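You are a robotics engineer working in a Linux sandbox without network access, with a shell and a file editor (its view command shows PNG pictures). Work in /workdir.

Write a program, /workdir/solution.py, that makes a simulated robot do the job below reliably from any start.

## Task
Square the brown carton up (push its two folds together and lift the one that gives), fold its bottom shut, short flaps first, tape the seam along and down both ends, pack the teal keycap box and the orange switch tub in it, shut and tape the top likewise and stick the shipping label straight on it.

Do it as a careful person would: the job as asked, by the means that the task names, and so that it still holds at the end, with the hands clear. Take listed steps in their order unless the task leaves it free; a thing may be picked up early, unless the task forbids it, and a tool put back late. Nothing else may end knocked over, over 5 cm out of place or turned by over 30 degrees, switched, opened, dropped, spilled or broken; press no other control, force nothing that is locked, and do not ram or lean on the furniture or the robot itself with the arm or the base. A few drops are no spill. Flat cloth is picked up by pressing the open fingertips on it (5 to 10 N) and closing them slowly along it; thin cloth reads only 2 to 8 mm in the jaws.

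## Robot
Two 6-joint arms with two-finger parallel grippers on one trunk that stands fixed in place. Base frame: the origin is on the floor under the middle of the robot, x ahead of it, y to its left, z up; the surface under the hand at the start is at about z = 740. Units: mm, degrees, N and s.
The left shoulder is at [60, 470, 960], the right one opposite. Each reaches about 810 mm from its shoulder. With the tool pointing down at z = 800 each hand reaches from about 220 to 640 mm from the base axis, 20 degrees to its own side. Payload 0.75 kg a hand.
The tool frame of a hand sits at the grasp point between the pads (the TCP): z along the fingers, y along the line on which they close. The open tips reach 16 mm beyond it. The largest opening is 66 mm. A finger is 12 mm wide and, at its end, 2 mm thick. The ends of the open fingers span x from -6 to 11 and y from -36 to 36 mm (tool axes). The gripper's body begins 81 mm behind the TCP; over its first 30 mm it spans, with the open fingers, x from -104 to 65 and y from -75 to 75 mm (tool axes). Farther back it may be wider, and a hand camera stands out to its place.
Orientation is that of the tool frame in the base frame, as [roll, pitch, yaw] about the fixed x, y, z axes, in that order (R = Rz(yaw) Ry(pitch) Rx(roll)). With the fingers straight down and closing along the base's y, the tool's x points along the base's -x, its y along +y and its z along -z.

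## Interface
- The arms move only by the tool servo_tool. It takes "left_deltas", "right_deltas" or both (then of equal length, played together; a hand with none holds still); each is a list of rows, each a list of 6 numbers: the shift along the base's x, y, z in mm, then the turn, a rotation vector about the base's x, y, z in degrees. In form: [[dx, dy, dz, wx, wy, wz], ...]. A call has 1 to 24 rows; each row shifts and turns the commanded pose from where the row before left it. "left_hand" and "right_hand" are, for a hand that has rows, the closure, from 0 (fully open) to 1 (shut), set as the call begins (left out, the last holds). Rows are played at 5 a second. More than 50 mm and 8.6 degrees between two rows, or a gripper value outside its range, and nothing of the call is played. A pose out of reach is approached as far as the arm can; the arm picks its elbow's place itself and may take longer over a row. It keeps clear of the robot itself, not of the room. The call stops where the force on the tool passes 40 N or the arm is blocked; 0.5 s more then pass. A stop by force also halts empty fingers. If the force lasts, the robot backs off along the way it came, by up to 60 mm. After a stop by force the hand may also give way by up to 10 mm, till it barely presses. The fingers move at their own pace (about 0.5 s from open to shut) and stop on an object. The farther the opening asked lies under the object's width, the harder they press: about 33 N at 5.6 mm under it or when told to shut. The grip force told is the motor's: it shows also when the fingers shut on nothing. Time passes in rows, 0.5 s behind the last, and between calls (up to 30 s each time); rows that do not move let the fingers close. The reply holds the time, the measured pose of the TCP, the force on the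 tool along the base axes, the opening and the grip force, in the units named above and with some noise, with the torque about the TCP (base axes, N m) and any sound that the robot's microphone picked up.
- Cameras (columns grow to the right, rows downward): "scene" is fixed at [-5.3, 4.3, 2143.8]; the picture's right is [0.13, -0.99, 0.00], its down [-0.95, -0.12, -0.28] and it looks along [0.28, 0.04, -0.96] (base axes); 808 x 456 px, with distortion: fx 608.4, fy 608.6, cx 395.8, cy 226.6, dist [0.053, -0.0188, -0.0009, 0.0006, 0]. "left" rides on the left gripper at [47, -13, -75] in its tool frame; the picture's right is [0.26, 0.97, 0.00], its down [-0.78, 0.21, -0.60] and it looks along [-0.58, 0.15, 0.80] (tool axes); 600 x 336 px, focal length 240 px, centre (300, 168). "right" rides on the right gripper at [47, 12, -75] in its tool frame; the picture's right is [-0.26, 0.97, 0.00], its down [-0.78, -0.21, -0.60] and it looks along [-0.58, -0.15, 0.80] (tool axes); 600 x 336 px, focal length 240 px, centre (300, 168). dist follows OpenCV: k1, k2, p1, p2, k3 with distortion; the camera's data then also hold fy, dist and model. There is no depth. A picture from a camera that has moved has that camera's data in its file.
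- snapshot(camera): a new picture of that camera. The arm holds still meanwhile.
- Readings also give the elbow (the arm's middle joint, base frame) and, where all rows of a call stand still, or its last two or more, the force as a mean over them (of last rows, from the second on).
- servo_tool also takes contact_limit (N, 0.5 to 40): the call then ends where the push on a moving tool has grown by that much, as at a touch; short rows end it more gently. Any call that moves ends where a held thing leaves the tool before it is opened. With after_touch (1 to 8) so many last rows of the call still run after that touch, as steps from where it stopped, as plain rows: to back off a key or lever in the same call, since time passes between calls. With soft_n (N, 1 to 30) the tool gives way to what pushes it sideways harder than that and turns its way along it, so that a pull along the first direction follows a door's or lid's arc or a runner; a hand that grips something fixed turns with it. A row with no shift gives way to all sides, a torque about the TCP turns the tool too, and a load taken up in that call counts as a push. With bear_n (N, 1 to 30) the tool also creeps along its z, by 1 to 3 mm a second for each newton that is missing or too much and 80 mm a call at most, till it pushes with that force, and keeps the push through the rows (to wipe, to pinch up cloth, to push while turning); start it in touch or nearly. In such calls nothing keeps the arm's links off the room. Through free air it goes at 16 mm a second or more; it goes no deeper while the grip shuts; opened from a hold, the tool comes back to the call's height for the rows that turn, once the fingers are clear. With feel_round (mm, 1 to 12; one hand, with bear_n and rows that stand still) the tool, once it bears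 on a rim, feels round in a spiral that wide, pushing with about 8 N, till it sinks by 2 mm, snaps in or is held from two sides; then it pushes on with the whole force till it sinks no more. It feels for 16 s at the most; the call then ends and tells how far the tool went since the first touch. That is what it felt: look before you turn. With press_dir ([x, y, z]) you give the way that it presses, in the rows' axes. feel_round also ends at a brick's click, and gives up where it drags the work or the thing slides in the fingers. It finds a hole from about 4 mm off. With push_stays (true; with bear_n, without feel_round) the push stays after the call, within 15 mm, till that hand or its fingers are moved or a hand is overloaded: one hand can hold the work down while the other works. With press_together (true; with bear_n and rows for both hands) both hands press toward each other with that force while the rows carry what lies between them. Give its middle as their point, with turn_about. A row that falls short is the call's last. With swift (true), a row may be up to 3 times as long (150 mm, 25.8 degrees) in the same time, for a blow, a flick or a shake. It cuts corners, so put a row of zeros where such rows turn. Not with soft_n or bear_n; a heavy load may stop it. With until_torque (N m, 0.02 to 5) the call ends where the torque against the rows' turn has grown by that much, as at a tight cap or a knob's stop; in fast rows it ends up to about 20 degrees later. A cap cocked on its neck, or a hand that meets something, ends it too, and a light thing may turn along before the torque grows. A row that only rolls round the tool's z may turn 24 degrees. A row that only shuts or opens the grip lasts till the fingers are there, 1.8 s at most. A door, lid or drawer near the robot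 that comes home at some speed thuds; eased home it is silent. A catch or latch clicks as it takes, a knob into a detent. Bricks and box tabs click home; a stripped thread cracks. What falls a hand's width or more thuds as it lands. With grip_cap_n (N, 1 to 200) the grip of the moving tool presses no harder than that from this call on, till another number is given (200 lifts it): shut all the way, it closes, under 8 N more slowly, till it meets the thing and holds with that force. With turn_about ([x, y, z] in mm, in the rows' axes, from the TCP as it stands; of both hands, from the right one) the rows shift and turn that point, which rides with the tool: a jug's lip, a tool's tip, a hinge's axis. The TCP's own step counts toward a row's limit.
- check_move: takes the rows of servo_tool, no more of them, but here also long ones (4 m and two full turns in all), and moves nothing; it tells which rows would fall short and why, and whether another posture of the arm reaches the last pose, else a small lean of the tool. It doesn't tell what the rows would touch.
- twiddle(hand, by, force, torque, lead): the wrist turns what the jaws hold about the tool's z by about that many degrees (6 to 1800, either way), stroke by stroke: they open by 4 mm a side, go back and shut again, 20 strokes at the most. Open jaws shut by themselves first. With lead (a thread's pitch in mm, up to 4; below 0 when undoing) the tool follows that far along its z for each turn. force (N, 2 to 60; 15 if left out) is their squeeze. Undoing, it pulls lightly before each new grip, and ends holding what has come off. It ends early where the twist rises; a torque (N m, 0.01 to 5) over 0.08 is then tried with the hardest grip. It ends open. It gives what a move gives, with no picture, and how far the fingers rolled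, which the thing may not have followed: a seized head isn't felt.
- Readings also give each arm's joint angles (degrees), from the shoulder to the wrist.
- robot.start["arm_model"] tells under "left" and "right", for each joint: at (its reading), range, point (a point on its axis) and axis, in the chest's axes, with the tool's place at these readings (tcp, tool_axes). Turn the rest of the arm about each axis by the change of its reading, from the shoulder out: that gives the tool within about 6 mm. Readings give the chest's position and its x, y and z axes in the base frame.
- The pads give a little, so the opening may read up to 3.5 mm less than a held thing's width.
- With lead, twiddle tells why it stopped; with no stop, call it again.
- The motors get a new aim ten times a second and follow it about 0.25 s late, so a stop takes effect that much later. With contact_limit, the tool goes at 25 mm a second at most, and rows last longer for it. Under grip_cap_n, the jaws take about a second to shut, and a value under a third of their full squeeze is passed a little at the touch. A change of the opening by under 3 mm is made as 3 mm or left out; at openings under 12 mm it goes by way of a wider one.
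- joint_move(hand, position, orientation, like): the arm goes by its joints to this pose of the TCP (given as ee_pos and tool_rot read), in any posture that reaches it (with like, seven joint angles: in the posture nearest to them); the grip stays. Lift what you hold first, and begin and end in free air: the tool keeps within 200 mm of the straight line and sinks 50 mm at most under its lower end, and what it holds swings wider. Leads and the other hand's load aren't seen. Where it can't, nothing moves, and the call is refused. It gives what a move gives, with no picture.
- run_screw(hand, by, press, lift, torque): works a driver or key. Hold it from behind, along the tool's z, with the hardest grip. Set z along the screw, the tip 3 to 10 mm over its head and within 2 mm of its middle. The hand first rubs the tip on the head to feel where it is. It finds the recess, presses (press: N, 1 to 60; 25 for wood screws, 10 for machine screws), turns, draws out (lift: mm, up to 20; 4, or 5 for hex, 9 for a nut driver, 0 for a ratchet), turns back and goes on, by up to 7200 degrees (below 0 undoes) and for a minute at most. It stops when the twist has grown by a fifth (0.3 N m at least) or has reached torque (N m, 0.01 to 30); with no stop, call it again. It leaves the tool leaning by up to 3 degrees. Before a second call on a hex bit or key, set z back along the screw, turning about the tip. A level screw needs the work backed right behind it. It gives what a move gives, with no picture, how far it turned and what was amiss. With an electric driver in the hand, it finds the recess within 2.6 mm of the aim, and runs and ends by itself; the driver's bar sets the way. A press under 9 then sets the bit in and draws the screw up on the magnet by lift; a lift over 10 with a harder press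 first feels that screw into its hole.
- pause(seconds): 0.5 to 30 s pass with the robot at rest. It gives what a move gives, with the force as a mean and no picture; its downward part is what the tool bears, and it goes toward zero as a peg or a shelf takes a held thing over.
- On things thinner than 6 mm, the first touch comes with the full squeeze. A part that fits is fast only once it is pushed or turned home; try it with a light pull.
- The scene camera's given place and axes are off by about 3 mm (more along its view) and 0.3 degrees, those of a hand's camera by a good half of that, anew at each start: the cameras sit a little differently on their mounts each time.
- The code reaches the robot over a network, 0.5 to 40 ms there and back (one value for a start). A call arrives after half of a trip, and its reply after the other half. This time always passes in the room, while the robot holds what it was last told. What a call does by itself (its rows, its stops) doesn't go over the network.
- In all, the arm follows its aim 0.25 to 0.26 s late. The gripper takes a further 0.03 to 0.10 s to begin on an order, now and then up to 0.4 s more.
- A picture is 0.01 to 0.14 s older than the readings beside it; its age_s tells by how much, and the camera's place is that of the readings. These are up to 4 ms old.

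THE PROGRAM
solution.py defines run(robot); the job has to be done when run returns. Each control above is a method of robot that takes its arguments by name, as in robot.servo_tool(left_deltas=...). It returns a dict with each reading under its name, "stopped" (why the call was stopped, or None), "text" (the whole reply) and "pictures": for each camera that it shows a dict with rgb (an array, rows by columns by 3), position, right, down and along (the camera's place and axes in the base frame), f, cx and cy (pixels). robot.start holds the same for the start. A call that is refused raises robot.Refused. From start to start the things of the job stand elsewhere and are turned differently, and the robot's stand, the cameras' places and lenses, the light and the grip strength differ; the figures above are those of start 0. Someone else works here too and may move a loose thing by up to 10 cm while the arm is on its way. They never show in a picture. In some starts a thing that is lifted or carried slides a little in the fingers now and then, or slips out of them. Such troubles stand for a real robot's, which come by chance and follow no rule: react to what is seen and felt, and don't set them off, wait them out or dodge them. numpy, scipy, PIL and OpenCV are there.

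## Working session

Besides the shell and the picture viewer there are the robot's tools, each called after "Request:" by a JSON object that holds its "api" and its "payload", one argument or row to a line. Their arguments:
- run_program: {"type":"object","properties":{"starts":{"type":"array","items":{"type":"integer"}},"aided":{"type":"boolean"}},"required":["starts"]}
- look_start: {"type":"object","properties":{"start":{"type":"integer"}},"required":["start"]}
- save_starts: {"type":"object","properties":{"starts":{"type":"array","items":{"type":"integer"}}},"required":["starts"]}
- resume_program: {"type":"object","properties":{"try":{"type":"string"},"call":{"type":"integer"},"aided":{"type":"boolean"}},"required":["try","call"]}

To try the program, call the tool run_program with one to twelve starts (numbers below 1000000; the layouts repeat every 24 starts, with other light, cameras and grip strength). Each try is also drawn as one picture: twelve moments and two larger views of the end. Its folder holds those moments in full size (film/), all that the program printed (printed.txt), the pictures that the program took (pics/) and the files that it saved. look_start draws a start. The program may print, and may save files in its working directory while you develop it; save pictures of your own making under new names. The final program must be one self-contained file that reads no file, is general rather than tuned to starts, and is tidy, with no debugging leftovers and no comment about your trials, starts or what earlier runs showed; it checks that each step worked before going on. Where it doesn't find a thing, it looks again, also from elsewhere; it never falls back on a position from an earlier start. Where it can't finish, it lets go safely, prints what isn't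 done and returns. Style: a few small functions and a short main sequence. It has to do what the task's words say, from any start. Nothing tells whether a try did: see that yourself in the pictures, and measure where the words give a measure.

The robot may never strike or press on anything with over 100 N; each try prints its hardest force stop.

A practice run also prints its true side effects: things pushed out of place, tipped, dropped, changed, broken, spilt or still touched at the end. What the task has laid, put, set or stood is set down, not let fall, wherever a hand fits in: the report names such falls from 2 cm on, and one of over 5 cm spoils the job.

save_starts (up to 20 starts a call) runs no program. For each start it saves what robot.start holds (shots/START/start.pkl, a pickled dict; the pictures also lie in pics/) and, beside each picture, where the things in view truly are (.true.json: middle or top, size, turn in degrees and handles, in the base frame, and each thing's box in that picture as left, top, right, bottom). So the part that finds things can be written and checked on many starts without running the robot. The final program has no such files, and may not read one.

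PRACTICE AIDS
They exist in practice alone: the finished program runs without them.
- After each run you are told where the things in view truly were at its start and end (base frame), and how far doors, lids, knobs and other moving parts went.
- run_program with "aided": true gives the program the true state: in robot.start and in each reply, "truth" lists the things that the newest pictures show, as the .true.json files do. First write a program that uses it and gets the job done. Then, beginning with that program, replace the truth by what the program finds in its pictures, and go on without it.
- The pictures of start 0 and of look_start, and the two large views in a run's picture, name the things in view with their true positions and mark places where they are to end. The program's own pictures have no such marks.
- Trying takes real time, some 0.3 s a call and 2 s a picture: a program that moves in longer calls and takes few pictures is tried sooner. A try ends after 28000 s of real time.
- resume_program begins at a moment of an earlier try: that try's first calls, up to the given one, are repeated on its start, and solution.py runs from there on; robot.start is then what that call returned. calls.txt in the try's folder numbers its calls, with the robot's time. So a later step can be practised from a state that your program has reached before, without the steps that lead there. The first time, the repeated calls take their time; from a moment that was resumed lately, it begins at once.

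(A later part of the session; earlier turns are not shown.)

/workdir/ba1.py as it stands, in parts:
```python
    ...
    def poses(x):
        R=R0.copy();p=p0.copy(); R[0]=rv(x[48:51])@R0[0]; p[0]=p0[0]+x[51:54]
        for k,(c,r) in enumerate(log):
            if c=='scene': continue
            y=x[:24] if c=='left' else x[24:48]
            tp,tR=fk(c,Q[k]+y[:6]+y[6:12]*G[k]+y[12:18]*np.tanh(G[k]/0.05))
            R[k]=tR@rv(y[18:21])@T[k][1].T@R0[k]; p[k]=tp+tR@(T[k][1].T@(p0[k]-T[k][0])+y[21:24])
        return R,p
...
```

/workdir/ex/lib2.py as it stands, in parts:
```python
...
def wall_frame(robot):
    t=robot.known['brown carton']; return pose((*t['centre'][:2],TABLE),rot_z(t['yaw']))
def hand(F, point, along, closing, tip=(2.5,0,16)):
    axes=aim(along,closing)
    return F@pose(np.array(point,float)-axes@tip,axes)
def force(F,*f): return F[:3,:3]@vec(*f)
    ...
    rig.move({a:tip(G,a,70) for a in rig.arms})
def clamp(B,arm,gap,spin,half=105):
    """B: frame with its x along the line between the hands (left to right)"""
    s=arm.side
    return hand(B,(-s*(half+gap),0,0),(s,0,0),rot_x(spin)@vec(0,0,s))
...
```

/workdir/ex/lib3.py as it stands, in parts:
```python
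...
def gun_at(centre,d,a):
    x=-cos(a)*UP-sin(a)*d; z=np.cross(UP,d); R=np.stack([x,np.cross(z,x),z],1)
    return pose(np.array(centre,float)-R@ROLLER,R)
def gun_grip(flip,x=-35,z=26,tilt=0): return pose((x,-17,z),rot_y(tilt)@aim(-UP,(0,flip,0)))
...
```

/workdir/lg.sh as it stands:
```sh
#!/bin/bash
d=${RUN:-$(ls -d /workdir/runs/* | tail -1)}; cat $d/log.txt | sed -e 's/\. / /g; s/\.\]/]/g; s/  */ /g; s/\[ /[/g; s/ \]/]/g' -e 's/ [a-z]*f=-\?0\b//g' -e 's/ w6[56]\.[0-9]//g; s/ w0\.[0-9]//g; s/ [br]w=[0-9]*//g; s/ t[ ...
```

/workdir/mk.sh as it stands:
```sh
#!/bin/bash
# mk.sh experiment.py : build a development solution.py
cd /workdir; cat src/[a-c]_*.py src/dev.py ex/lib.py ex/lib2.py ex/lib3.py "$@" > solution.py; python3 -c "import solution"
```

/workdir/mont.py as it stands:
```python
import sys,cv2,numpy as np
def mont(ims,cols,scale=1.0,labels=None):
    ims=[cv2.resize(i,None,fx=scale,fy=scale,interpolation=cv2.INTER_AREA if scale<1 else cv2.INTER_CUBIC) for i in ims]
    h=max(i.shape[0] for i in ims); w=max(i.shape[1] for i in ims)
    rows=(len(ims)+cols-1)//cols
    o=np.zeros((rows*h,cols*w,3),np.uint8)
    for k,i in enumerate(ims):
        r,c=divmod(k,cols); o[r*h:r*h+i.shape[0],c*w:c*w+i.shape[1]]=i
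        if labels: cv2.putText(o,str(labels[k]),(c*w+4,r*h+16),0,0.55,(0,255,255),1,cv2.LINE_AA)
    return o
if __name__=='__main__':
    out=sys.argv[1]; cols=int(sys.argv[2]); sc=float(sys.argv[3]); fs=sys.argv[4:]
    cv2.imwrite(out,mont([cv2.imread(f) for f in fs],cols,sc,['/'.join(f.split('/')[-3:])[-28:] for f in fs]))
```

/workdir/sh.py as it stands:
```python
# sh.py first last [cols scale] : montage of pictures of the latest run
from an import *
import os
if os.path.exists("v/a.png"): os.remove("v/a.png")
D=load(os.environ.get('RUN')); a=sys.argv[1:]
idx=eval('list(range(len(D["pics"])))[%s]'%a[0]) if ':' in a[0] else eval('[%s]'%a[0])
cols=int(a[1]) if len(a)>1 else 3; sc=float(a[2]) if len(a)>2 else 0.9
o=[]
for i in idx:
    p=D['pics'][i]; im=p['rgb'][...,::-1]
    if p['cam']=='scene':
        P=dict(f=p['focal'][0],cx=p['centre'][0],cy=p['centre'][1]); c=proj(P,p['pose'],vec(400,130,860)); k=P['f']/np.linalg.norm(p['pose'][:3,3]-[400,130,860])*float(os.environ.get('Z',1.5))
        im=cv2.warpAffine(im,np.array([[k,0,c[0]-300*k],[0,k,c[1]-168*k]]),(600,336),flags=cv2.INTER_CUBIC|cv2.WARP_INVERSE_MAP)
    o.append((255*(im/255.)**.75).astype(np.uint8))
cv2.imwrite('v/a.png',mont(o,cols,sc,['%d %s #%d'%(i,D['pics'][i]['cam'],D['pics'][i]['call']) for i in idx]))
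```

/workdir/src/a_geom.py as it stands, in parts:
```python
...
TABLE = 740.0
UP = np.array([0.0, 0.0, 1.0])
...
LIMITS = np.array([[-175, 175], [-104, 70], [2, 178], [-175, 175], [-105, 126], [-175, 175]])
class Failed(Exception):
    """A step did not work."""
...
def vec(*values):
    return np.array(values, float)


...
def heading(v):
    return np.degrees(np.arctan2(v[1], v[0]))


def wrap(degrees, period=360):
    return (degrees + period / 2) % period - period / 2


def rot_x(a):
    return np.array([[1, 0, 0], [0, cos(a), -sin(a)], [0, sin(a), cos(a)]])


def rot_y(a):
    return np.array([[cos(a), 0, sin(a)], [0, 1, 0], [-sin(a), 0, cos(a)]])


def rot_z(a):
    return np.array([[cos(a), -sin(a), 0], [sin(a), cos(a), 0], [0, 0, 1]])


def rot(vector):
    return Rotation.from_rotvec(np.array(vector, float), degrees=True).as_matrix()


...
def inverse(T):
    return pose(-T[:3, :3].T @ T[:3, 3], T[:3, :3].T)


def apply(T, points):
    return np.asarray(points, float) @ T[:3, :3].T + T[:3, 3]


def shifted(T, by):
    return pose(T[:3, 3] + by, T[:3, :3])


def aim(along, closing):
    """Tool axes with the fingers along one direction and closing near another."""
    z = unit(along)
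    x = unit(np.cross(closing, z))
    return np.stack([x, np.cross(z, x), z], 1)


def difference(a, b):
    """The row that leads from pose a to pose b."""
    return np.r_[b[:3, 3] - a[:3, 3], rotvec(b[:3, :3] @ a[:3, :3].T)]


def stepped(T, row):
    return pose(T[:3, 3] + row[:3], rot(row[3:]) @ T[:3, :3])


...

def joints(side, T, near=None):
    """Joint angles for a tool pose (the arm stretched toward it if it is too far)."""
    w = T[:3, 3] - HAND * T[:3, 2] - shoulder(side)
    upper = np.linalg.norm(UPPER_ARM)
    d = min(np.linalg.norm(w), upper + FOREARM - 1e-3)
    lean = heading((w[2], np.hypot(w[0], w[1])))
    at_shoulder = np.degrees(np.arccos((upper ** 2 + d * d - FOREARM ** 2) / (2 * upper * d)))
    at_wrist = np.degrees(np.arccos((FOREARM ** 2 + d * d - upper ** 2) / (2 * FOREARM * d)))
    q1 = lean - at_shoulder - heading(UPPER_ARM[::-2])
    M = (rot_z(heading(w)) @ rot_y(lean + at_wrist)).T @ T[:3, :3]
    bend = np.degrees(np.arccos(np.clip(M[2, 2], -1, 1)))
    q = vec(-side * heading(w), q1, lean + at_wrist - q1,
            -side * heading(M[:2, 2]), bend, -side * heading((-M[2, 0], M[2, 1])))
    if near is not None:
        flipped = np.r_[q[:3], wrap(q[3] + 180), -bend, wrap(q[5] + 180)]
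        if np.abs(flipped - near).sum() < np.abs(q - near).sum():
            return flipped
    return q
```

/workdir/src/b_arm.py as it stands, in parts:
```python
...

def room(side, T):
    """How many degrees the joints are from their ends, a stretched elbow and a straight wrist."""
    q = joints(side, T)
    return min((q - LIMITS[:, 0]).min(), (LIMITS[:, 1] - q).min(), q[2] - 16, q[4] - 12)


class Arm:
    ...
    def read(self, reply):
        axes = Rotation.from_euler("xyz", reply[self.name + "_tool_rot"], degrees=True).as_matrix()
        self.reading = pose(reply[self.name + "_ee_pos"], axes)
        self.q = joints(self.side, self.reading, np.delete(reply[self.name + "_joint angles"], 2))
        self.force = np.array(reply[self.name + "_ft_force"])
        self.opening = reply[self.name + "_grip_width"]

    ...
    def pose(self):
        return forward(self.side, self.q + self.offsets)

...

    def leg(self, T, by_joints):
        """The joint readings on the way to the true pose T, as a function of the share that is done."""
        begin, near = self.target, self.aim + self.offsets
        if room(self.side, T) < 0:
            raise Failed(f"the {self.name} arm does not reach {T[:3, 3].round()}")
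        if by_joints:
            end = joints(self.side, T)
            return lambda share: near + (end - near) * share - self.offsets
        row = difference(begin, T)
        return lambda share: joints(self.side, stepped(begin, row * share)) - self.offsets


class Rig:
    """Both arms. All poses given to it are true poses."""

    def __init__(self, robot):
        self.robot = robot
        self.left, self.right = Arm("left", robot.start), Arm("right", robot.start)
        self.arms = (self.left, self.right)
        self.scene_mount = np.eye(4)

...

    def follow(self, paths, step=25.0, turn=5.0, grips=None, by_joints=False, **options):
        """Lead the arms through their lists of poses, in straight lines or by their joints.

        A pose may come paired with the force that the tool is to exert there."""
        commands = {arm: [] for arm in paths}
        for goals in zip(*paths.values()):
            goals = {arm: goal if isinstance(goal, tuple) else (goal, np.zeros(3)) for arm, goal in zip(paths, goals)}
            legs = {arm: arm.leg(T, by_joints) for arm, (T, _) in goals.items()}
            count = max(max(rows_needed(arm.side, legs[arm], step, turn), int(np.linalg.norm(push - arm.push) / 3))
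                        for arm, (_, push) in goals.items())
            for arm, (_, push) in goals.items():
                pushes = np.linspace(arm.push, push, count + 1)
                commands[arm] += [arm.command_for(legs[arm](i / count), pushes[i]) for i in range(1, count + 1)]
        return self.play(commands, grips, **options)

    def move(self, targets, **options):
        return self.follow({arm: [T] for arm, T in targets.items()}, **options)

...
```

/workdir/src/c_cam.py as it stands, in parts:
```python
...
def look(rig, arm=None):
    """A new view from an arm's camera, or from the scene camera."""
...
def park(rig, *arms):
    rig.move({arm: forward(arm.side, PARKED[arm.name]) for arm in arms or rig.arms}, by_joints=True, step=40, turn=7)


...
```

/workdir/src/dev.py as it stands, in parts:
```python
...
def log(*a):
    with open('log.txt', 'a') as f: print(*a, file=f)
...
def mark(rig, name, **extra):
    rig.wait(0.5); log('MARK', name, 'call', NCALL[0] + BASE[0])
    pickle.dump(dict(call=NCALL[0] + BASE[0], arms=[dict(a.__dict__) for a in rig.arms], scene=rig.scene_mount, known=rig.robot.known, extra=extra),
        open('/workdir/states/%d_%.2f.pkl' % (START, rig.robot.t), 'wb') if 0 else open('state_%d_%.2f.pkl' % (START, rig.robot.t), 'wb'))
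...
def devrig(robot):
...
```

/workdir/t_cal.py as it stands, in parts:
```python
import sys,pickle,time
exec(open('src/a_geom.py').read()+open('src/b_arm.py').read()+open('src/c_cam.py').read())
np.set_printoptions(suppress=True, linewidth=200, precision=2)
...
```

View /workdir/v/a.png

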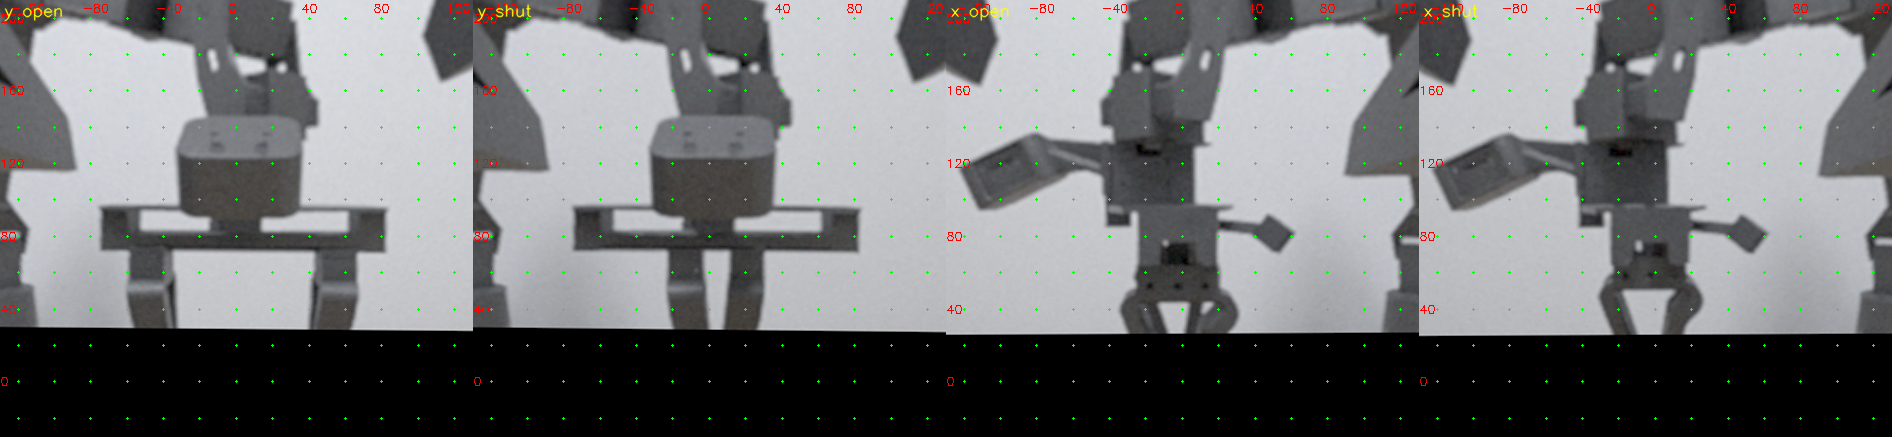

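```bash
cd /workdir && cat > t_k.py <<'E'
from an import *
exec(open('src/b_arm.py').read()); exec(open('ex/lib3.py').read())
def rm(T,fl):
    q=joints(1,T)
    if fl: q=np.r_[q[:3],wrap(q[3]+180),-q[4],wrap(q[5]+180)]
    return min((q-LIMITS[:,0]).min(),(LIMITS[:,1]-q).min(),q[2]-16,abs(q[4])-12),q
print('sites (320,-40) (320,120) (415,-40) (415,40) (415,120)')
for flip,t,fl in ((1,0,0),(1,25,0),(-1,0,1),(-1,25,1),(1,25,1)):
  H=gun_grip(flip,-35,26,-t)
  for az in (0,10,20,30,40,50,70,90):
    d=rot_z(az)[:,0]; out=[]
    for c in ((320,-40),(320,120),(415,-40),(415,40),(415,120)):
      worst=[]
      for top in (831,906):
        P=[(-117,-40,0)]+[(s,12,0) for s in range(-117,1,20)]+[(s,12,s/2) for s in range(0,118,20)]+[(117,-40,60)]
        Q=[rm(gun_at(vec(*c,top+z)+s*d,d,a)@H,fl) for s,z,a in P]; q=np.array([x[1] for x in Q])
        worst.append(-99 if np.abs(np.diff(q,axis=0)).max()>150 else min(x[0] for x in Q))
      out.append('%d/%d'%tuple(worst))
    print(flip,t,fl,'az',az,*out)
print(gun_grip(1,-35,26,-25)[:3,2])
E
python3 t_k.py
```

```text
sites (320,-40) (320,120) (415,-40) (415,40) (415,120)
1 0 0 az 0 -9/0 12/21 -12/-6 -13/-6 -13/-6
1 0 0 az 10 -1/0 8/12 -13/-6 -9/0 1/9
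1 0 0 az 20 -99/-99 -99/-99 -3/-3 2/4 10/13
1 0 0 az 30 -99/-99 -99/-99 -99/-99 -99/-99 -99/-99
1 0 0 az 40 -99/-99 -99/-99 -99/-99 -99/-99 -99/-99
1 0 0 az 50 -99/-99 -99/-99 -99/-99 -99/-99 -99/-99
1 0 0 az 70 6/10 -99/-99 1/-4 1/1 -99/-99
1 0 0 az 90 -7/-4 10/9 -7/-4 -2/-4 21/22
1 25 0 az 0 -9/-4 -9/-4 -9/-4 -9/-4 -9/-4
1 25 0 az 10 -9/-9 0/-1 -9/-4 -9/-4 -9/-4
1 25 0 az 20 -99/-99 -99/-99 -10/-7 -9/-6 -7/-4
1 25 0 az 30 -99/-99 -99/-99 -99/-99 -99/-99 -99/-99
1 25 0 az 40 -99/-99 -99/-99 -99/-99 -99/-99 -99/-99
1 25 0 az 50 -99/-99 -99/-99 -99/-99 -99/-99 -99/-99
1 25 0 az 70 -99/-99 -99/-99 -99/-99 -99/-99 -99/-99
1 25 0 az 90 -4/-4 -99/-99 -4/-4 -4/-4 -99/-99
-1 0 1 az 0 -9/0 12/21 -12/-6 -13/-6 -13/-6
-1 0 1 az 10 10/18 20/23 -13/-6 -9/0 1/9
-1 0 1 az 20 20/17 27/22 2/10 10/18 13/21
-1 0 1 az 30 27/17 33/22 15/13 19/19 21/22
-1 0 1 az 40 32/19 32/21 23/13 27/18 28/21
-1 0 1 az 50 26/24 28/23 24/16 32/19 34/21
-1 0 1 az 70 6/10 13/19 1/-4 22/29 28/27
-1 0 1 az 90 -7/-4 7/9 -7/-4 -2/-4 16/22
-1 25 1 az 0 -9/-4 -9/-4 -9/-4 -9/-4 -9/-4
-1 25 1 az 10 -9/-9 0/-1 -9/-4 -9/-4 -9/-4
-1 25 1 az 20 -10/-99 -4/-99 -10/-7 -9/-6 -7/-4
-1 25 1 az 30 -99/-99 -4/-99 -99/-99 -8/-99 -5/-99
-1 25 1 az 40 -5/-99 -2/-99 -99/-99 -6/-99 -5/-99
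-1 25 1 az 50 0/-99 0/-99 -10/-99 -5/-99 -5/-99
-1 25 1 az 70 -4/-4 4/-99 -4/-5 2/-99 2/-99
-1 25 1 az 90 -4/-4 3/7 -4/-4 -4/-4 16/1
1 25 1 az 0 -9/-4 -9/-4 -9/-4 -9/-4 -9/-4
1 25 1 az 10 -9/-9 0/-1 -9/-4 -9/-4 -9/-4
1 25 1 az 20 -99/-99 -99/-99 -10/-7 -9/-6 -7/-4
1 25 1 az 30 -99/-99 -99/-99 -99/-99 -99/-99 -99/-99
1 25 1 az 40 -99/-99 -99/-99 -99/-99 -99/-99 -99/-99
1 25 1 az 50 -99/-99 -99/-99 -99/-99 -99/-99 -99/-99
1 25 1 az 70 -99/-99 -99/-99 -99/-99 -99/-99 -99/-99
1 25 1 az 90 -99/-99 -99/-99 -99/-99 -99/-99 -99/-99
[ 0.4  0.  -0.9]
```

```bash
cd /workdir && python3 - <<'E'
s=open('src/a_geom.py').read()
s=s.replace('def joints(side, T, near=None):\n    """Joint angles for a tool pose (the arm stretched toward it if it is too far)."""','def joints(side, T, flipped=False):\n    """Joint angles for a tool pose, with the wrist bent the usual way or flipped."""')
a=s.index('    if near is not None:')
s=s[:a]+'    return np.r_[q[:3], wrap(q[3] + 180), -bend, wrap(q[5] + 180)] if flipped else q\n'
open('src/a_geom.py','w').write(s)
s=open('src/b_arm.py').read()
s=s.replace('def room(side, T):','def room(side, T, flipped=False):').replace('    q = joints(side, T)\n    return min((q - LIMITS[:, 0]).min(), (LIMITS[:, 1] - q).min(), q[2] - 16, q[4] - 12)','    q = joints(side, T, flipped)\n    return min((q - LIMITS[:, 0]).min(), (LIMITS[:, 1] - q).min(), q[2] - 16, abs(q[4]) - 12)')
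s=s.replace('np.delete(reply[self.name + "_joint angles"], 2))','reply[self.name + "_joint angles"][5] < 0)')
a=s.index('    def leg('); b=s.index('class Rig')
s=s[:a]+'''    def leg(self, T, by_joints, flipped):
        """The joint readings on the way to the true pose T, as a function of the share that is done."""
        begin, near = self.target, self.aim + self.offsets
        flipped = flipped if by_joints else near[4] < 0
        if room(self.side, T, flipped) < 0:
            log(joints(self.side, T, flipped))  # DEV
            raise Failed(f"the {self.name} arm does not reach {T[:3, 3].round()}")
        if by_joints:
            end = joints(self.side, T, flipped)
            return lambda share: near + (end - near) * share - self.offsets
        row = difference(begin, T)
        return lambda share: joints(self.side, stepped(begin, row * share), flipped) - self.offsets


'''+s[b:]
s=s.replace('by_joints=False, **options):','by_joints=False, flipped=False, **options):').replace('arm.leg(T, by_joints)','arm.leg(T, by_joints, flipped)')
open('src/b_arm.py','w').write(s)
E
cat > src/d_plan.py <<'E'


# ---------------------------------------------------------------- choosing how to hold the hand

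TIP = vec(2.5, 0, 16)


def hand_spheres(arm, opening):
    """Spheres (x, y, z, radius) that cover the hand, but for its fingertips."""
    finger = [(7, 5, -6, 6), (11, 9, -24, 10), (16, 13, -44, 13), (10, 13, -62, 14)]
    spheres = [(i * x, j * (y + opening / 2), z, r) for x, y, z, r in finger for i in (1, -1) for j in (1, -1)]
    spheres += [(x, y, -84, 15) for x in (-9, 9) for y in (-62, -31, 0, 31, 62)]
    spheres += [(30, -13 * arm.side, -85, 10), (51, -13 * arm.side, -82, 14), (-50, 0, -124, 14), (-80, 0, -122, 24),
                (-102, 0, -112, 24), (-12, 0, -120, 36), (0, 0, -160, 42), (0, 0, -200, 42)]
    return np.array(spheres, float)


def block(T, low, high):
    """An obstacle: the box between two corners in the frame T."""
    return T @ pose((vec(*low) + high) / 2), np.abs(vec(*high) - low) / 2


FURNITURE = [block(np.eye(4), (190, -900, 0), (1200, 900, TABLE)), block(np.eye(4), (-300, -900, 0), (175, 900, 835))]


def clearances(arm, opening, poses, blocks):
    """For each tool pose, the gap between the hand and the blocks; near the fingertips a small gap counts more."""
    spheres = hand_spheres(arm, opening)
    centres = np.einsum("nij,sj->nsi", poses[:, :3, :3], spheres[:, :3]) + poses[:, None, :3, 3]
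    least = np.full(centres.shape[:2], np.inf)
    for T, half in blocks:
        out = np.abs(apply(inverse(T), centres)) - half
        least = np.minimum(least, np.linalg.norm(np.maximum(out, 0), axis=-1) + np.minimum(out.max(-1), 0))
    return ((least - spheres[:, 3]) / np.clip((16 - spheres[:, 2]) / 90, 0, 1)).min(1)


def tip_at(point, axes, tip=TIP):
    return pose(point - axes @ tip, axes)


def leaning(tilts=range(10, 71, 10)):
    """Tool axes that lean every way and are rolled every way."""
    return [rot_z(way) @ rot_y(180 - tilt) @ rot_z(spin)
            for tilt in tilts for way in range(0, 360, 15) for spin in range(0, 360, 30)]


def best_poses(arm, choices, obstacles, opening=0):
    """Of several lists of tool poses, the one that keeps clearest of the joints' ends and of each pose's obstacles."""
    choices = np.array(choices)
    gaps = np.min([clearances(arm, opening, choices[:, i], blocks + FURNITURE) for i, blocks in enumerate(obstacles)], 0)
    best, best_score = None, -np.inf
    for n in np.argsort(-gaps):
        if min(gaps[n], 20) <= best_score:
            break
        q = np.array([joints(arm.side, T) for T in choices[n]])
        score = min(gaps[n], 20, *(room(arm.side, T) for T in choices[n])) - np.abs(q[:, 3:] - vec(0, 60, 0)).max(0).sum() / 60
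        if score > best_score and np.abs(np.diff(q, axis=0)).max(initial=0) < 120:
            best, best_score = n, score
    log('plan', arm.name, round(best_score), 'gap', round(gaps[best]), joints(arm.side, choices[best, 0]).round(), choices[best, 0, :3, 2].round(2).tolist())  # DEV
    return list(choices[best])


def best_axes(arm, points, obstacles, opening=0, tilts=range(10, 71, 10)):
    """The best tool axes for leading the fingertips through some points."""
    return best_poses(arm, [[tip_at(p, axes) for p in points] for axes in leaning(tilts)], obstacles, opening)[0][:3, :3]
E
sed -i 's/src\/\[a-c\]_/src\/[a-d]_/; s#ex/lib3.py "#ex/lib3.py ex/lib4.py "#' mk.sh
python3 - <<'E'
s=open('/workdir/ex/lib2.py').read()
s=s[:s.index('def clamp')]
open('/workdir/ex/lib2.py','w').write(s)
E
cat > ex/lib4.py <<'E'
LENGTH,WIDTH,HEIGHT,FLAP=210,150,91,74
def stand_frame(robot,rim,az=35):
    t=robot.known['brown carton inside']; return pose((*t['top'][:2],TABLE+rim),rot_z(az+wrap(t['yaw']-az,180)))
def hinge(S,way,half): return S@pose(axes=rot_z(way))@pose((half-2,0,0))
def flap_block(H,width,angle): return block(H@pose(axes=rot_y(-angle)),(-2,-width/2,0),(2,width/2,FLAP))
def carton_blocks(S,short,long):
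    out=[]
    for way,half,width,angle in ((0,105,146,short),(180,105,146,short),(90,75,210,long),(270,75,210,long)):
        H=hinge(S,way,half); out+=[block(H,(-2,-width/2,-170),(2,width/2,0)),flap_block(H,width,angle)]
    return out
def roll(rig,B,half,spin,turn,lift,E,squeeze=8):
    """B: frame between the hands, x from left to right"""
    way=[B]+[shifted(B,lift*UP)@pose(axes=rot_x(turn*k/6)) for k in range(7)]+[shifted(E,15*UP)]
    grip={}
    for a in rig.arms:
        opts=[hand(np.eye(4),(-a.side*half,0,0),(a.side,0,0),rot_x(spin+s)@UP) for s in (0,180)]
        grip[a]=inverse(B)@best_poses(a,[[C@H for C in way+[E]] for H in opts],[[]]*10,66)[0]
    at=lambda C,gap,f=0:{a:(C@shifted(grip[a],(-a.side*gap,0,0)),force(C,a.side*f,0,0)) for a in rig.arms}
    rig.move(at(shifted(B,110*UP),45),by_joints=True,grips={a:66 for a in rig.arms}); rig.move(at(B,45))
    rig.move(at(B,0),step=8); rig.move(at(B,0,squeeze))
    rig.follow({a:[at(C,0,squeeze)[a] for C in way[1:]] for a in rig.arms},step=15,turn=6); look(rig)
    rig.move(at(shifted(E,-2*UP),0,squeeze),step=5); rig.move(at(E,6),step=5); rig.move(at(E,50),step=12); rig.move(at(shifted(E,100*UP),55)); look(rig)
def swivel(rig,S,G,depth=45):
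    way=[stepped(S,difference(S,G)*k/4) for k in range(5)]; axes={}
    spot=lambda a,C,gap,z=0:apply(C,(a.side*(105+gap),0,z-depth))
    for a in rig.arms: axes[a]=best_axes(a,[spot(a,C,0) for C in way[::2]],[[block(C,(-105,-75,-170),(105,75,75))] for C in way[::2]],tilts=(50,60,70,80))
    at=lambda C,gap,f=0,z=0:{a:(tip_at(spot(a,C,gap,z),axes[a]),force(C,-a.side*f,0,0)) for a in rig.arms}
    rig.move(at(S,45,0,100),by_joints=True,grips={a:0 for a in rig.arms}); rig.move(at(S,45)); rig.move(at(S,0,3),step=8)
    rig.follow({a:[at(C,0,4)[a] for C in way] for a in rig.arms},step=10); look(rig)
    rig.move(at(G,40),step=8); rig.move(at(G,45,0,100))
def fold(rig,S,long,until,radius=52,other=0):
    H={a:hinge(S,(90 if long else 0)+90-90*a.side,75 if long else 105) for a in rig.arms}
    spot=lambda a,angle,off=4:apply(H[a]@pose(axes=rot_y(-angle)),(off,0,radius)); axes={}
    for a in rig.arms:
        key=(0,45,until); mid=block(H[a],(-400,-300,0),(-(73 if long else 103),300,400))
        axes[a]=best_axes(a,[spot(a,k) for k in key],[carton_blocks(S,*((other,k) if long else (k,other)))+[mid] for k in key])
    at=lambda angle,off=4,z=0,f=0:{a:(tip_at(spot(a,angle,off)+z*UP,axes[a]),f*(H[a][:3,:3]@rot_y(-angle))[:,0]*-1) for a in rig.arms}
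    rig.move(at(0,40,70),by_joints=True,grips={a:0 for a in rig.arms}); rig.move(at(0,30))
    rig.follow({a:[at(k,4,0,3*min(1,k/30))[a] for k in np.linspace(0,until,10)] for a in rig.arms},step=10,batch=5); look(rig)
    rig.move(at(80,25),step=10); rig.move(at(60,25,70)); look(rig)
E
cat > ex/e6.py <<'E'
def main(robot):
    rig=devrig(robot); L,R=rig.arms
    F=wall_frame(robot); B=F@pose((15,-10,92))
    roll(rig,B,105,0,-90,75,pose((400,60,TABLE+131),F[:3,:3]@rot_x(-90))); mark(rig,'stands')
    S=stand_frame(robot,166,80); S=S@pose((-15,0,0))
    swivel(rig,S,pose((400,60,906),rot_z(35))); look(rig); mark(rig,'turned')
    fold(rig,pose((400,60,906),rot_z(35)),False,130); mark(rig,'short')
    fold(rig,stand_frame(robot,166),True,90,other=80); mark(rig,'long')
E
./mk.sh ex/e6.py
```

```text
(no output)
```

Request:
{"api": "resume_program", "payload": {
  "try": "028_start9",
  "call": 86,
  "aided": true
}}

```text
start 9: the program ran to its end; ended at 165 s after 23 calls; force stops 0; side effects: none; picture: runs/031_start9/film.png
truly, at the start (base frame, mm): teal keycap box middle [364.0, -174.0, 756.0], turned 49.0 degrees; brown carton inside top [472.0, 248.0, 818.0], turned -95.0 degrees; orange switch tub middle [513.0, -202.0, 771.0], turned -179.0 degrees; shipping label middle [604.0, -105.0, 815.0], turned -90.0 degrees; brown carton right bottom flap middle [417.0, 72.0, 744.0], turned to -0.0 degrees (shut 90.0, open 0.0); brown carton back bottom flap middle [415.0, 103.0, 751.0], turned to 0.0 degrees (shut 90.0, open 0.0); brown carton front bottom flap middle [428.0, 252.0, 742.0], turned to 0.0 degrees (shut 90.0, open 0.0); brown carton left bottom flap middle [434.0, 282.0, 748.0], turned to 0.0 degrees (shut 90.0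, open 0.0); brown carton back wall middle [499.0, 96.0, 751.0], turned to 178.0 degrees (shut 90.0, open 0.0); label feeder middle [637.0, -105.0, 777.0], turned -90.0 degrees; brown carton left wall middle [514.0, 275.0, 748.0], turned to 2.0 degrees (shut 90.0, open 0.0); brown carton back top flap middle [583.0, 89.0, 751.0], turned to 0.0 degrees (shut 90.0, open 0.0); brown carton front top flap middle [595.0, 238.0, 742.0], turned to 0.0 degrees (shut 90.0, open 0.0); brown carton left top flap middle [593.0, 269.0, 748.0], turned to 0.0 degrees (shut 90.0, open 0.0)
truly, at the end (base frame, mm): brown carton middle [281.0, 135.0, 857.0], turned -96.0 degrees; teal keycap box middle [447.0, -341.0, 756.0], turned 0.0 degrees; brown carton inside top [356.0, 127.0, 899.0], turned -96.0 degrees; orange switch tub middle [500.0, -419.0, 771.0], turned -179.0 degrees; shipping label middle [604.0, -105.0, 815.0], turned -90.0 degrees; brown carton right bottom flap middle [335.0, -5.0, 939.0], turned to -0.0 degrees (shut 90.0, open 0.0); brown carton right wall middle [337.0, -5.0, 859.0], turned to 69.4 degrees (shut 90.0, open 0.0); brown carton back bottom flap middle [416.0, 68.0, 946.0], turned to 0.0 degrees (shut 90.0, open 0.0); brown carton front bottom flap middle [273.0, 136.0, 940.0], turned to -7.5 degrees (shut 90.0, open 0.0); brown carton back wall middle [418.0, 67.0, 862.0], turned to 110.5 degrees (shut 90.0, open 0.0); brown carton left bottom flap middle [352.0, 193.0, 935.0], turned to 26.0 degrees (shut 90.0, open 0.0); brown carton right top flap middle [340.0, -5.0, 779.0], turned to -0.2 degrees (shut 90.0, open 0.0); brown carton left wall middle [362.0, 207.0, 860.0], turned to 69.4 degrees (shut 90.0, open 0.0); brown carton back top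 flap middle [421.0, 67.0, 778.0], turned to 0.6 degrees (shut 90.0, open 0.0); brown carton left top flap middle [365.0, 207.0, 780.0], turned to 0.5 degrees (shut 90.0, open 0.0); brown carton front top flap middle [283.0, 135.0, 773.0], turned to -1.3 degrees (shut 90.0, open 0.0)
truly, parts that move: brown carton right bottom flap turns from 90 (shut) to 0 (open) degrees: -0 at the start, -0 to -0 on the way, -0 at the end; brown carton back bottom flap turns from 90 (shut) to 0 (open) degrees: 0 at the start, 0 to 0 on the way, 0 at the end; brown carton front bottom flap turns from 90 (shut) to 0 (open) degrees: 0 at the start, -7.5 to 0.1 on the way, -7.5 at the end; brown carton left bottom flap turns from 90 (shut) to 0 (open) degrees: 0 at the start, 0 to 57.9 on the way, 26 at the end; brown carton back wall turns from 90 (shut) to 0 (open) degrees: 178 at the start, 85.5 to 178 on the way, 110.5 at the end; brown carton left wall turns from 90 (shut) to 0 (open) degrees: 2 at the start, 2 to 94.5 on the way, 69.4 at the end; brown carton back top flap turns from 90 (shut) to 0 (open) degrees: 0 at the start, 0 to 1.2 on the way, 0.6 at the end; brown carton front top flap turns from 90 (shut) to 0 (open) degrees: 0 at the start, -1.3 to 0.3 on the way, -1.3 at the end
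```

```bash
cd /workdir && ./lg.sh | grep -v " n1 \|snap"; python3 sh.py : 4 .8
```

```text
plan left 0 gap 2 [12 55 92 88 91 -57] [-0.26, -0.97, 0.0]
plan right -2 gap 2 [40 47 116 144 76 -80] [0.26, 0.97, 0.0]
#2 n11 l p[450 225 941] e[-2 0 -1 1 0 0] F[-8 2 3] | r p[370 -96 945] e[4 -1 3 1 0 0] F[3 2 4] | I[383 87 822] y-105 lw=76 lbf=26 fbf=-4 
#3 n5 l p[450 226 830] e[-2 0 -2 1 0 0] F[-6 0 4] | r p[373 -97 837] e[7 -2 5 1 0 -1] F[-3 -2 4] | I[383 87 822] y-105 lw=76 lbf=26 fbf=-4 
#4 n6 l p[442 189 826] e[1 6 -6 1 0 1] F[8 1 -8] | r p[384 -56 837] e[7 -4 5 1 0 -1] F[-5 -6 6] | I[384 81 819] y-105 lw=86 lbf=26 
#5 n2 l p[440 186 826] e[0 4 -6 1 0 1] F[10 10 -7] | r p[385 -54 837] e[7 -3 5 1 0 -1] F[-6 -14 8] | I[383 77 819] y-104 lw=89 lbf=26 
#7 n2 l p[433 179 883] e[2 2 0 1 0 0] F[5 11 2] | r p[372 -59 884] e[3 -2 1 0 0 0] F[0 -8 2] | I[388 62 914] y-109 lw=93 lbf=26 
#9 n4 l p[435 178 875] e[4 1 8 -1 0 0] F[-3 13 12] | r p[371 -59 869] e[2 -3 2 1 0 0] F[-10 -19 6] | C[316 84 862] y-109 t90 lw=94 lbf=26 btf=1 ftf=-1 
#10 n2 l p[434 184 870] e[1 2 1 0 -1 0] F[-1 0 0] | r p[373 -66 870] e[6 -3 1 1 -1 0] F[4 2 -7] | C[320 97 862] y-106 t90 lw=82 lbf=26 btf=1 
#11 n4 l p[443 226 867] e[-1 1 -2 1 0 0] F[-6 0 3] | r p[360 -106 870] e[4 -1 1 1 0 0] F[3 4 -6] | C[321 99 861] y-105 t90 lw=79 lbf=26 btf=1 fbf=-2 
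#12 n5 l p[444 229 967] e[-2 -1 -2 0 0 0] F[8 -1 -4] | r p[357 -111 969] e[3 -1 1 1 -1 0] F[4 4 -6] | C[321 99 861] y-105 t90 lbf=26 lw=79 fbf=-2 btf=1 
#14 n0 C[321 99 861] y-105 t90 lbf=26 lw=79 fbf=-2 btf=1 
MARK stands call 100
plan left 18 gap 25 [15 38 101 76 75 -18] [-0.24, -0.91, -0.34]
plan right 17 gap 23 [42 35 122 143 61 -16] [0.25, 0.95, -0.17]
#15 n13 l p[435 225 963] e[-1 0 -2 1 0 0] F[8 -1 -2] | r p[353 -96 963] e[3 -1 2 1 0 0] F[0 -1 -5] | C[321 99 861] y-105 t90 lbf=26 lw=79 fbf=-2 btf=1 
#16 n5 l p[434 226 863] e[-2 1 -2 1 1 0] F[-6 2 4] | r p[351 -95 864] e[2 0 3 1 0 0] F[-4 -2 4] | C[321 99 861] y-105 t90 lw=79 lbf=26 btf=1 fbf=-2 
#17 n6 l p[418 179 859] e[-6 -2 -6 1 1 0] F[4 1 -6] | r p[363 -52 865] e[2 0 3 1 -1 0] F[-5 -6 4] | C[288 96 858] y-88 t89 lw=71 lbf=26 fbf=-6 
#18 n13 l p[479 124 863] e[-13 -11 -2 1 0 -2] F[-8 3 3] | r p[325 -18 871] e[14 -2 9 1 -1 -1] F[-2 -5 2] | C[281 135 857] y-96 t88 lw=69 lbf=26 fbf=-7 ftf=-1 
#20 n6 l p[525 159 864] e[0 1 -1 0 0 0] F[-10 3 3] | r p[284 -39 864] e[6 0 2 1 0 -1] F[4 4 -7] | C[281 135 857] y-96 t88 lw=69 fbf=-7 lbf=26 ftf=-1 
#21 n5 l p[528 162 964] e[-1 2 -1 0 0 0] F[-1 1 -5] | r p[279 -42 963] e[4 0 2 1 0 0] F[2 3 -5] | C[281 135 857] y-96 t88 fbf=-7 lbf=26 lw=69 ftf=-1 
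#23 n0 C[281 135 857] y-96 t88 fbf=-7 lbf=26 lw=69 ftf=-1 
MARK turned call 109
plan left -9 gap -7 [30 62 11 30 120 -18] [-0.43, -0.25, -0.87]
plan right -8 gap -7 [62 16 91 -2 43 -57] [0.25, 0.43, -0.87]
[26.6 56.2 11.4 30.9 125.7 -18]
FAILED the left arm does not reach [525 144 1042]
```

View /workdir/v/a.png

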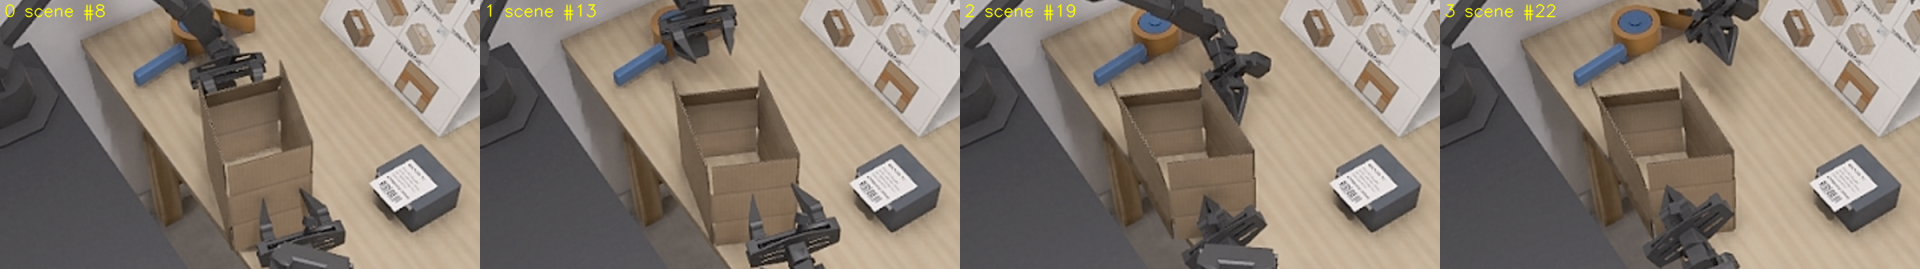

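```bash
cd /workdir && python3 - <<'E'
s=open('ex/lib4.py').read()
a=s.index('def swivel')
s=s[:a]+'''def walls_frame(robot,rim,az):
    l,r=[vec(*robot.known['brown carton %s wall'%n]['centre']) for n in ('left','right')]; c=(l+r)/2
    return pose((*c[:2],TABLE+rim),rot_z(az+wrap(heading(l-r)-az,180)))
def swivel(rig,arm,S,G,way=90,depth=35):
    path=[stepped(S,difference(S,G)*k/4) for k in range(5)]
    opts=[hinge(np.eye(4),way,75)@pose((0,0,FLAP-depth),rot_x(t)@aim(-UP,(s,0,0))) for s in (1,-1) for t in (-20,0,20)]
    P=best_poses(arm,[[shifted(S@H,70*UP)]+[C@H for C in path] for H in opts],[[]]*6,50)
    rig.move({arm:P[0]},by_joints=True,grips={arm:50}); rig.move({arm:P[1]},step=15); rig.grip({arm:0})
    rig.follow({arm:P[2:]},step=12); rig.grip({arm:40}); rig.move({arm:shifted(P[-1],70*UP)})
def fold(rig,S,long,until,radius=52,other=0):
    H={a:hinge(S,(90 if long else 0)+90-90*a.side,75 if long else 105) for a in rig.arms}
    def spot(a,axes,angle,off=4,z=0):
        return tip_at(apply(H[a]@pose(axes=rot_y(-angle)),(off,0,radius))+z*UP,rot(H[a][:3,1]*-.17*(angle-45))@axes)
    axes={}
    for a in rig.arms:
        key=(45,0,until); mid=block(H[a],(-400,-300,0),(-(73 if long else 103),300,400))
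        axes[a]=best_poses(a,[[spot(a,x,k) for k in key]+[spot(a,x,0,30,50)] for x in leaning()],[carton_blocks(S,*((other,k) if long else (k,other)))+[mid] for k in key]+[[]])[0][:3,:3]
    at=lambda angle,off=4,z=0,f=0:{a:(spot(a,axes[a],angle,off,z),f*(H[a][:3,:3]@rot_y(-angle))[:,0]*-1) for a in rig.arms}
    rig.move(at(0,35,50),by_joints=True,grips={a:0 for a in rig.arms}); rig.move(at(0,30))
    rig.follow({a:[at(k,4,0,3*min(1,k/30))[a] for k in np.linspace(0,until,10)] for a in rig.arms},step=10,batch=5); look(rig)
    rig.move(at(80,25),step=10); rig.move(at(60,25,70)); look(rig)
'''
open('ex/lib4.py','w').write(s)
s=open('src/d_plan.py').read()
s=s.replace('[(7, 5, -6, 6),','[(7, 4, -6, 6),'); open('src/d_plan.py','w').write(s)
E
cat > ex/e6.py <<'E'
def main(robot):
    rig=devrig(robot); L,R=rig.arms; look(rig)
    fold(rig,walls_frame(robot,166,80),False,125); mark(rig,'short')
    park(rig,R); swivel(rig,L,walls_frame(robot,166,80),pose((400,60,906),rot_z(35))); look(rig); mark(rig,'turned')
    fold(rig,walls_frame(robot,166,35),True,90,other=80); mark(rig,'long')
E
./mk.sh ex/e6.py
```

```text
(no output)
```

Request:
{"api": "resume_program", "payload": {
  "try": "031_start9",
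  "call": 100,
  "aided": true
}}

```text
start 9: the program ran to its end; ended at 205 s after 30 calls; force stops 0; side effects: parcel back bottom is still touched; parcel front bottom is still touched; picture: runs/032_start9/film.png
truly, at the start (base frame, mm): teal keycap box middle [364.0, -174.0, 756.0], turned 49.0 degrees; brown carton inside top [472.0, 248.0, 818.0], turned -95.0 degrees; orange switch tub middle [513.0, -202.0, 771.0], turned -179.0 degrees; shipping label middle [604.0, -105.0, 815.0], turned -90.0 degrees; brown carton right bottom flap middle [417.0, 72.0, 744.0], turned to -0.0 degrees (shut 90.0, open 0.0); brown carton back bottom flap middle [415.0, 103.0, 751.0], turned to 0.0 degrees (shut 90.0, open 0.0); brown carton front bottom flap middle [428.0, 252.0, 742.0], turned to 0.0 degrees (shut 90.0, open 0.0); brown carton left bottom flap middle [434.0, 282.0, 748.0], turned to 0.0 degrees (shut 90.0, open 0.0); brown carton back wall middle [499.0, 96.0, 751.0], turned to 178.0 degrees (shut 90.0, open 0.0); label feeder middle [637.0, -105.0, 777.0], turned -90.0 degrees; brown carton left wall middle [514.0, 275.0, 748.0], turned to 2.0 degrees (shut 90.0, open 0.0); brown carton back top flap middle [583.0, 89.0, 751.0], turned to 0.0 degrees (shut 90.0, open 0.0); brown carton front top flap middle [595.0, 238.0, 742.0], turned to 0.0 degrees (shut 90.0, open 0.0); brown carton left top flap middle [593.0, 269.0, 748.0], turned to 0.0 degrees (shut 90.0, open 0.0)
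truly, at the end (base frame, mm): brown carton middle [377.0, 81.0, 862.0], turned -135.0 degrees; teal keycap box middle [447.0, -341.0, 756.0], turned 0.0 degrees; brown carton inside top [427.0, 30.0, 910.0], turned -135.0 degrees; orange switch tub middle [500.0, -419.0, 771.0], turned -179.0 degrees; shipping label middle [604.0, -105.0, 815.0], turned -90.0 degrees; brown carton front bottom flap middle [371.0, 86.0, 946.0], turned to 2.3 degrees (shut 90.0, open 0.0); brown carton back bottom flap middle [474.0, -24.0, 961.0], turned to 2.1 degrees (shut 90.0, open 0.0); brown carton back wall middle [481.0, -30.0, 878.0], turned to 91.8 degrees (shut 90.0, open 0.0); brown carton left bottom flap middle [476.0, 82.0, 931.0], turned to 60.0 degrees (shut 90.0, open 0.0); brown carton right bottom flap middle [370.0, -25.0, 934.0], turned to 52.0 degrees (shut 90.0, open 0.0); brown carton left wall middle [505.0, 101.0, 871.0], turned to 88.2 degrees (shut 90.0, open 0.0); brown carton right wall middle [353.0, -50.0, 869.0], turned to 88.2 degrees (shut 90.0, open 0.0); brown carton front top flap middle [383.0, 76.0, 779.0], turned to -0.7 degrees (shut 90.0, open 0.0); brown carton back top flap middle [488.0, -36.0, 795.0], turned to 0.3 degrees (shut 90.0, open 0.0); brown carton left top flap middle [511.0, 96.0, 792.0], turned to 0.0 degrees (shut 90.0, open 0.0); brown carton right top flap middle [360.0, -55.0, 790.0], turned to -0.0 degrees (shut 90.0, open 0.0)
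truly, parts that move: brown carton right bottom flap turns from 90 (shut) to 0 (open) degrees: -0 at the start, -0 to 102.9 on the way, 52 at the end; brown carton back bottom flap turns from 90 (shut) to 0 (open) degrees: 0 at the start, -4.4 to 2.7 on the way, 2.1 at the end; brown carton front bottom flap turns from 90 (shut) to 0 (open) degrees: 0 at the start, -9.6 to 5.1 on the way, 2.3 at the end; brown carton left bottom flap turns from 90 (shut) to 0 (open) degrees: 0 at the start, 0 to 117 on the way, 60 at the end; brown carton back wall turns from 90 (shut) to 0 (open) degrees: 178 at the start, 85.5 to 178 on the way, 91.8 at the end; brown carton left wall turns from 90 (shut) to 0 (open) degrees: 2 at the start, 2 to 94.5 on the way, 88.2 at the end; brown carton back top flap turns from 90 (shut) to 0 (open) degrees: 0 at the start, 0 to 3.4 on the way, 0.3 at the end; brown carton front top flap turns from 90 (shut) to 0 (open) degrees: 0 at the start, -1.3 to 1.4 on the way, -0.7 at the end
```

```bash
cd /workdir && ./lg.sh | grep -v " n1 \|snap"; python3 sh.py : 4 .8
```

```text
plan left 11 gap 13 [31 20 88 31 67 35] [-0.13, -0.48, -0.87]
plan right 10 gap 13 [52 24 82 15 48 89] [0.13, 0.48, -0.87]
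#2 n20 l p[429 210 1017] e[-1 1 -3 0 0 0] F[0 0 -4] | r p[358 -80 1020] e[3 -2 0 0 0 0] F[0 -1 -4] | C[321 99 861] y-105 t90 lbf=26 lw=79 fbf=-2 btf=1 
#3 n3 l p[428 206 968] e[-1 1 -2 0 0 0] F[2 1 3] | r p[359 -76 971] e[3 -3 2 0 0 0] F[2 1 4] | C[321 99 861] y-105 t90 lbf=26 lw=79 fbf=-2 btf=1 
#4 n5 l p[418 168 969] e[9 40 74 -18 4 0] F[-5 4 0] | r p[368 -36 972] e[-9 -41 78 19 -4 0] F[-6 -8 -2] | C[326 115 861] y-105 t90 lbf=26 rbf=3 lw=76 fbf=-4 btf=1 
#5 n5 l p[418 148 959] e[9 20 64 -13 2 1] F[-5 10 4] | r p[376 -11 961] e[-1 -16 66 13 -3 0] F[-8 -13 2] | C[333 111 861] y-105 t90 rbf=30 lbf=45 lw=77 fbf=-9 bbf=-4 btf=3 
#6 n5 l p[420 131 940] e[11 4 45 -8 0 2] F[-2 8 8] | r p[379 9 941] e[2 5 46 8 -2 0] F[-6 -10 6] | C[331 104 861] y-107 t90 rbf=62 lbf=69 lw=85 fbf=-7 bbf=-4 btf=3 
#7 n5 l p[416 127 907] e[7 -1 12 -2 -1 1] F[4 -1 6] | r p[376 15 918] e[-1 11 24 3 -1 0] F[-7 -6 9] | C[326 100 861] y-107 t90 lbf=106 rbf=91 lw=87 fbf=-1 bbf=-1 ftf=1 
#10 n6 l p[409 128 953] e[0 0 -1 0 0 0] F[-1 0 -4] | r p[377 4 953] e[0 0 0 0 0 0] F[6 10 0] | C[326 101 861] y-105 t90 rbf=52 lbf=87 fbf=-1 bbf=-1 lw=87 ftf=1 
#11 n4 l p[414 144 1036] e[1 2 -1 0 -1 0] F[0 0 -5] | r p[373 -13 1038] e[0 -2 1 0 0 0] F[0 0 -4] | C[326 101 861] y-105 t90 rbf=52 lbf=87 fbf=-1 bbf=-1 lw=87 ftf=1 
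#13 n0 C[326 101 861] y-105 t90 rbf=52 lbf=87 fbf=-1 bbf=-1 lw=87 ftf=1 
MARK short call 113
#14 n20 r p[279 -571 1007] e[2 0 1 0 0 0] F[6 -1 1] | C[326 101 861] y-105 t90 lbf=87 fbf=-1 bbf=-1 lw=87 rbf=52 ftf=1 
plan left 18 gap 200 [54 20 71 -0 89 -51] [0.0, 0.0, -1.0]
#17 n5 l p[329 99 946] e[0 2 1 0 -1 0] F[1 -2 3] w49.8 | C[326 101 861] y-105 t90 fbf=-1 lbf=87 rbf=52 lw=87 bbf=-1 ftf=1 
#19 n11 l p[358 120 945] e[0 0 0 0 -1 0] F[-6 6 -1] w2.3 | C[356 122 862] y-145 t90 lbf=83 rbf=52 lw=87 bbf=-1 btf=1 
#21 n3 l p[359 123 1015] e[1 3 0 0 -1 0] F[0 1 -4] w40.3 | C[357 122 861] y-145 t90 lbf=72 rbf=52 bbf=-1 lw=87 btf=1 
#23 n0 C[357 122 861] y-145 t90 lbf=72 rbf=52 bbf=-1 lw=87 btf=1 
MARK turned call 123
plan left 13 gap 18 [39 8 115 66 29 -118] [0.2, -0.74, -0.64]
plan right 16 gap 22 [38 51 43 50 81 2] [-0.38, 0.66, -0.64]
#25 n3 l p[330 159 1015] e[-1 2 -3 0 0 1] F[5 -4 1] | r p[469 -43 1019] e[-1 -2 3 0 0 0] F[-14 -9 -3] | C[357 122 861] y-145 t90 bbf=-1 rbf=52 lbf=72 lw=87 btf=1 
#26 n3 l p[334 156 967] e[0 3 -2 0 0 1] F[1 0 2] | r p[469 -39 968] e[2 -2 2 1 -1 0] F[-1 -2 1] | C[357 122 861] y-145 t90 bbf=-1 lbf=72 rbf=52 lw=87 btf=1 
#27 n5 l p[353 128 965] e[-30 44 41 -10 -8 1] F[-8 8 0] | r p[456 -17 966] e[38 -50 45 11 7 -1] F[2 -4 -4] | C[358 122 861] y-147 t90 fbf=5 bbf=2 lbf=72 rbf=52 lw=88 btf=1 
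#28 n5 l p[369 101 944] e[-14 17 20 -4 -3 0] F[5 -4 -1] | r p[492 -32 951] e[74 -64 29 4 1 -8] F[16 8 0] | STOP stopped in row 5 (right hand): the arm was blocked; the commanded pose is now the measur
#30 n10 l p[368 94 951] e[-12 6 -2 1 0 -2] F[2 -2 2] | r p[493 -29 983] e[72 -57 32 2 -4 -8] F[13 7 1] | STOP stopped in row 10 (right hand): the arm was blocked; the commanded pose is now the measure
[39 58.5 11.4 47.1 97 20.6]
FAILED the right arm does not reach [429 15 1034]
```

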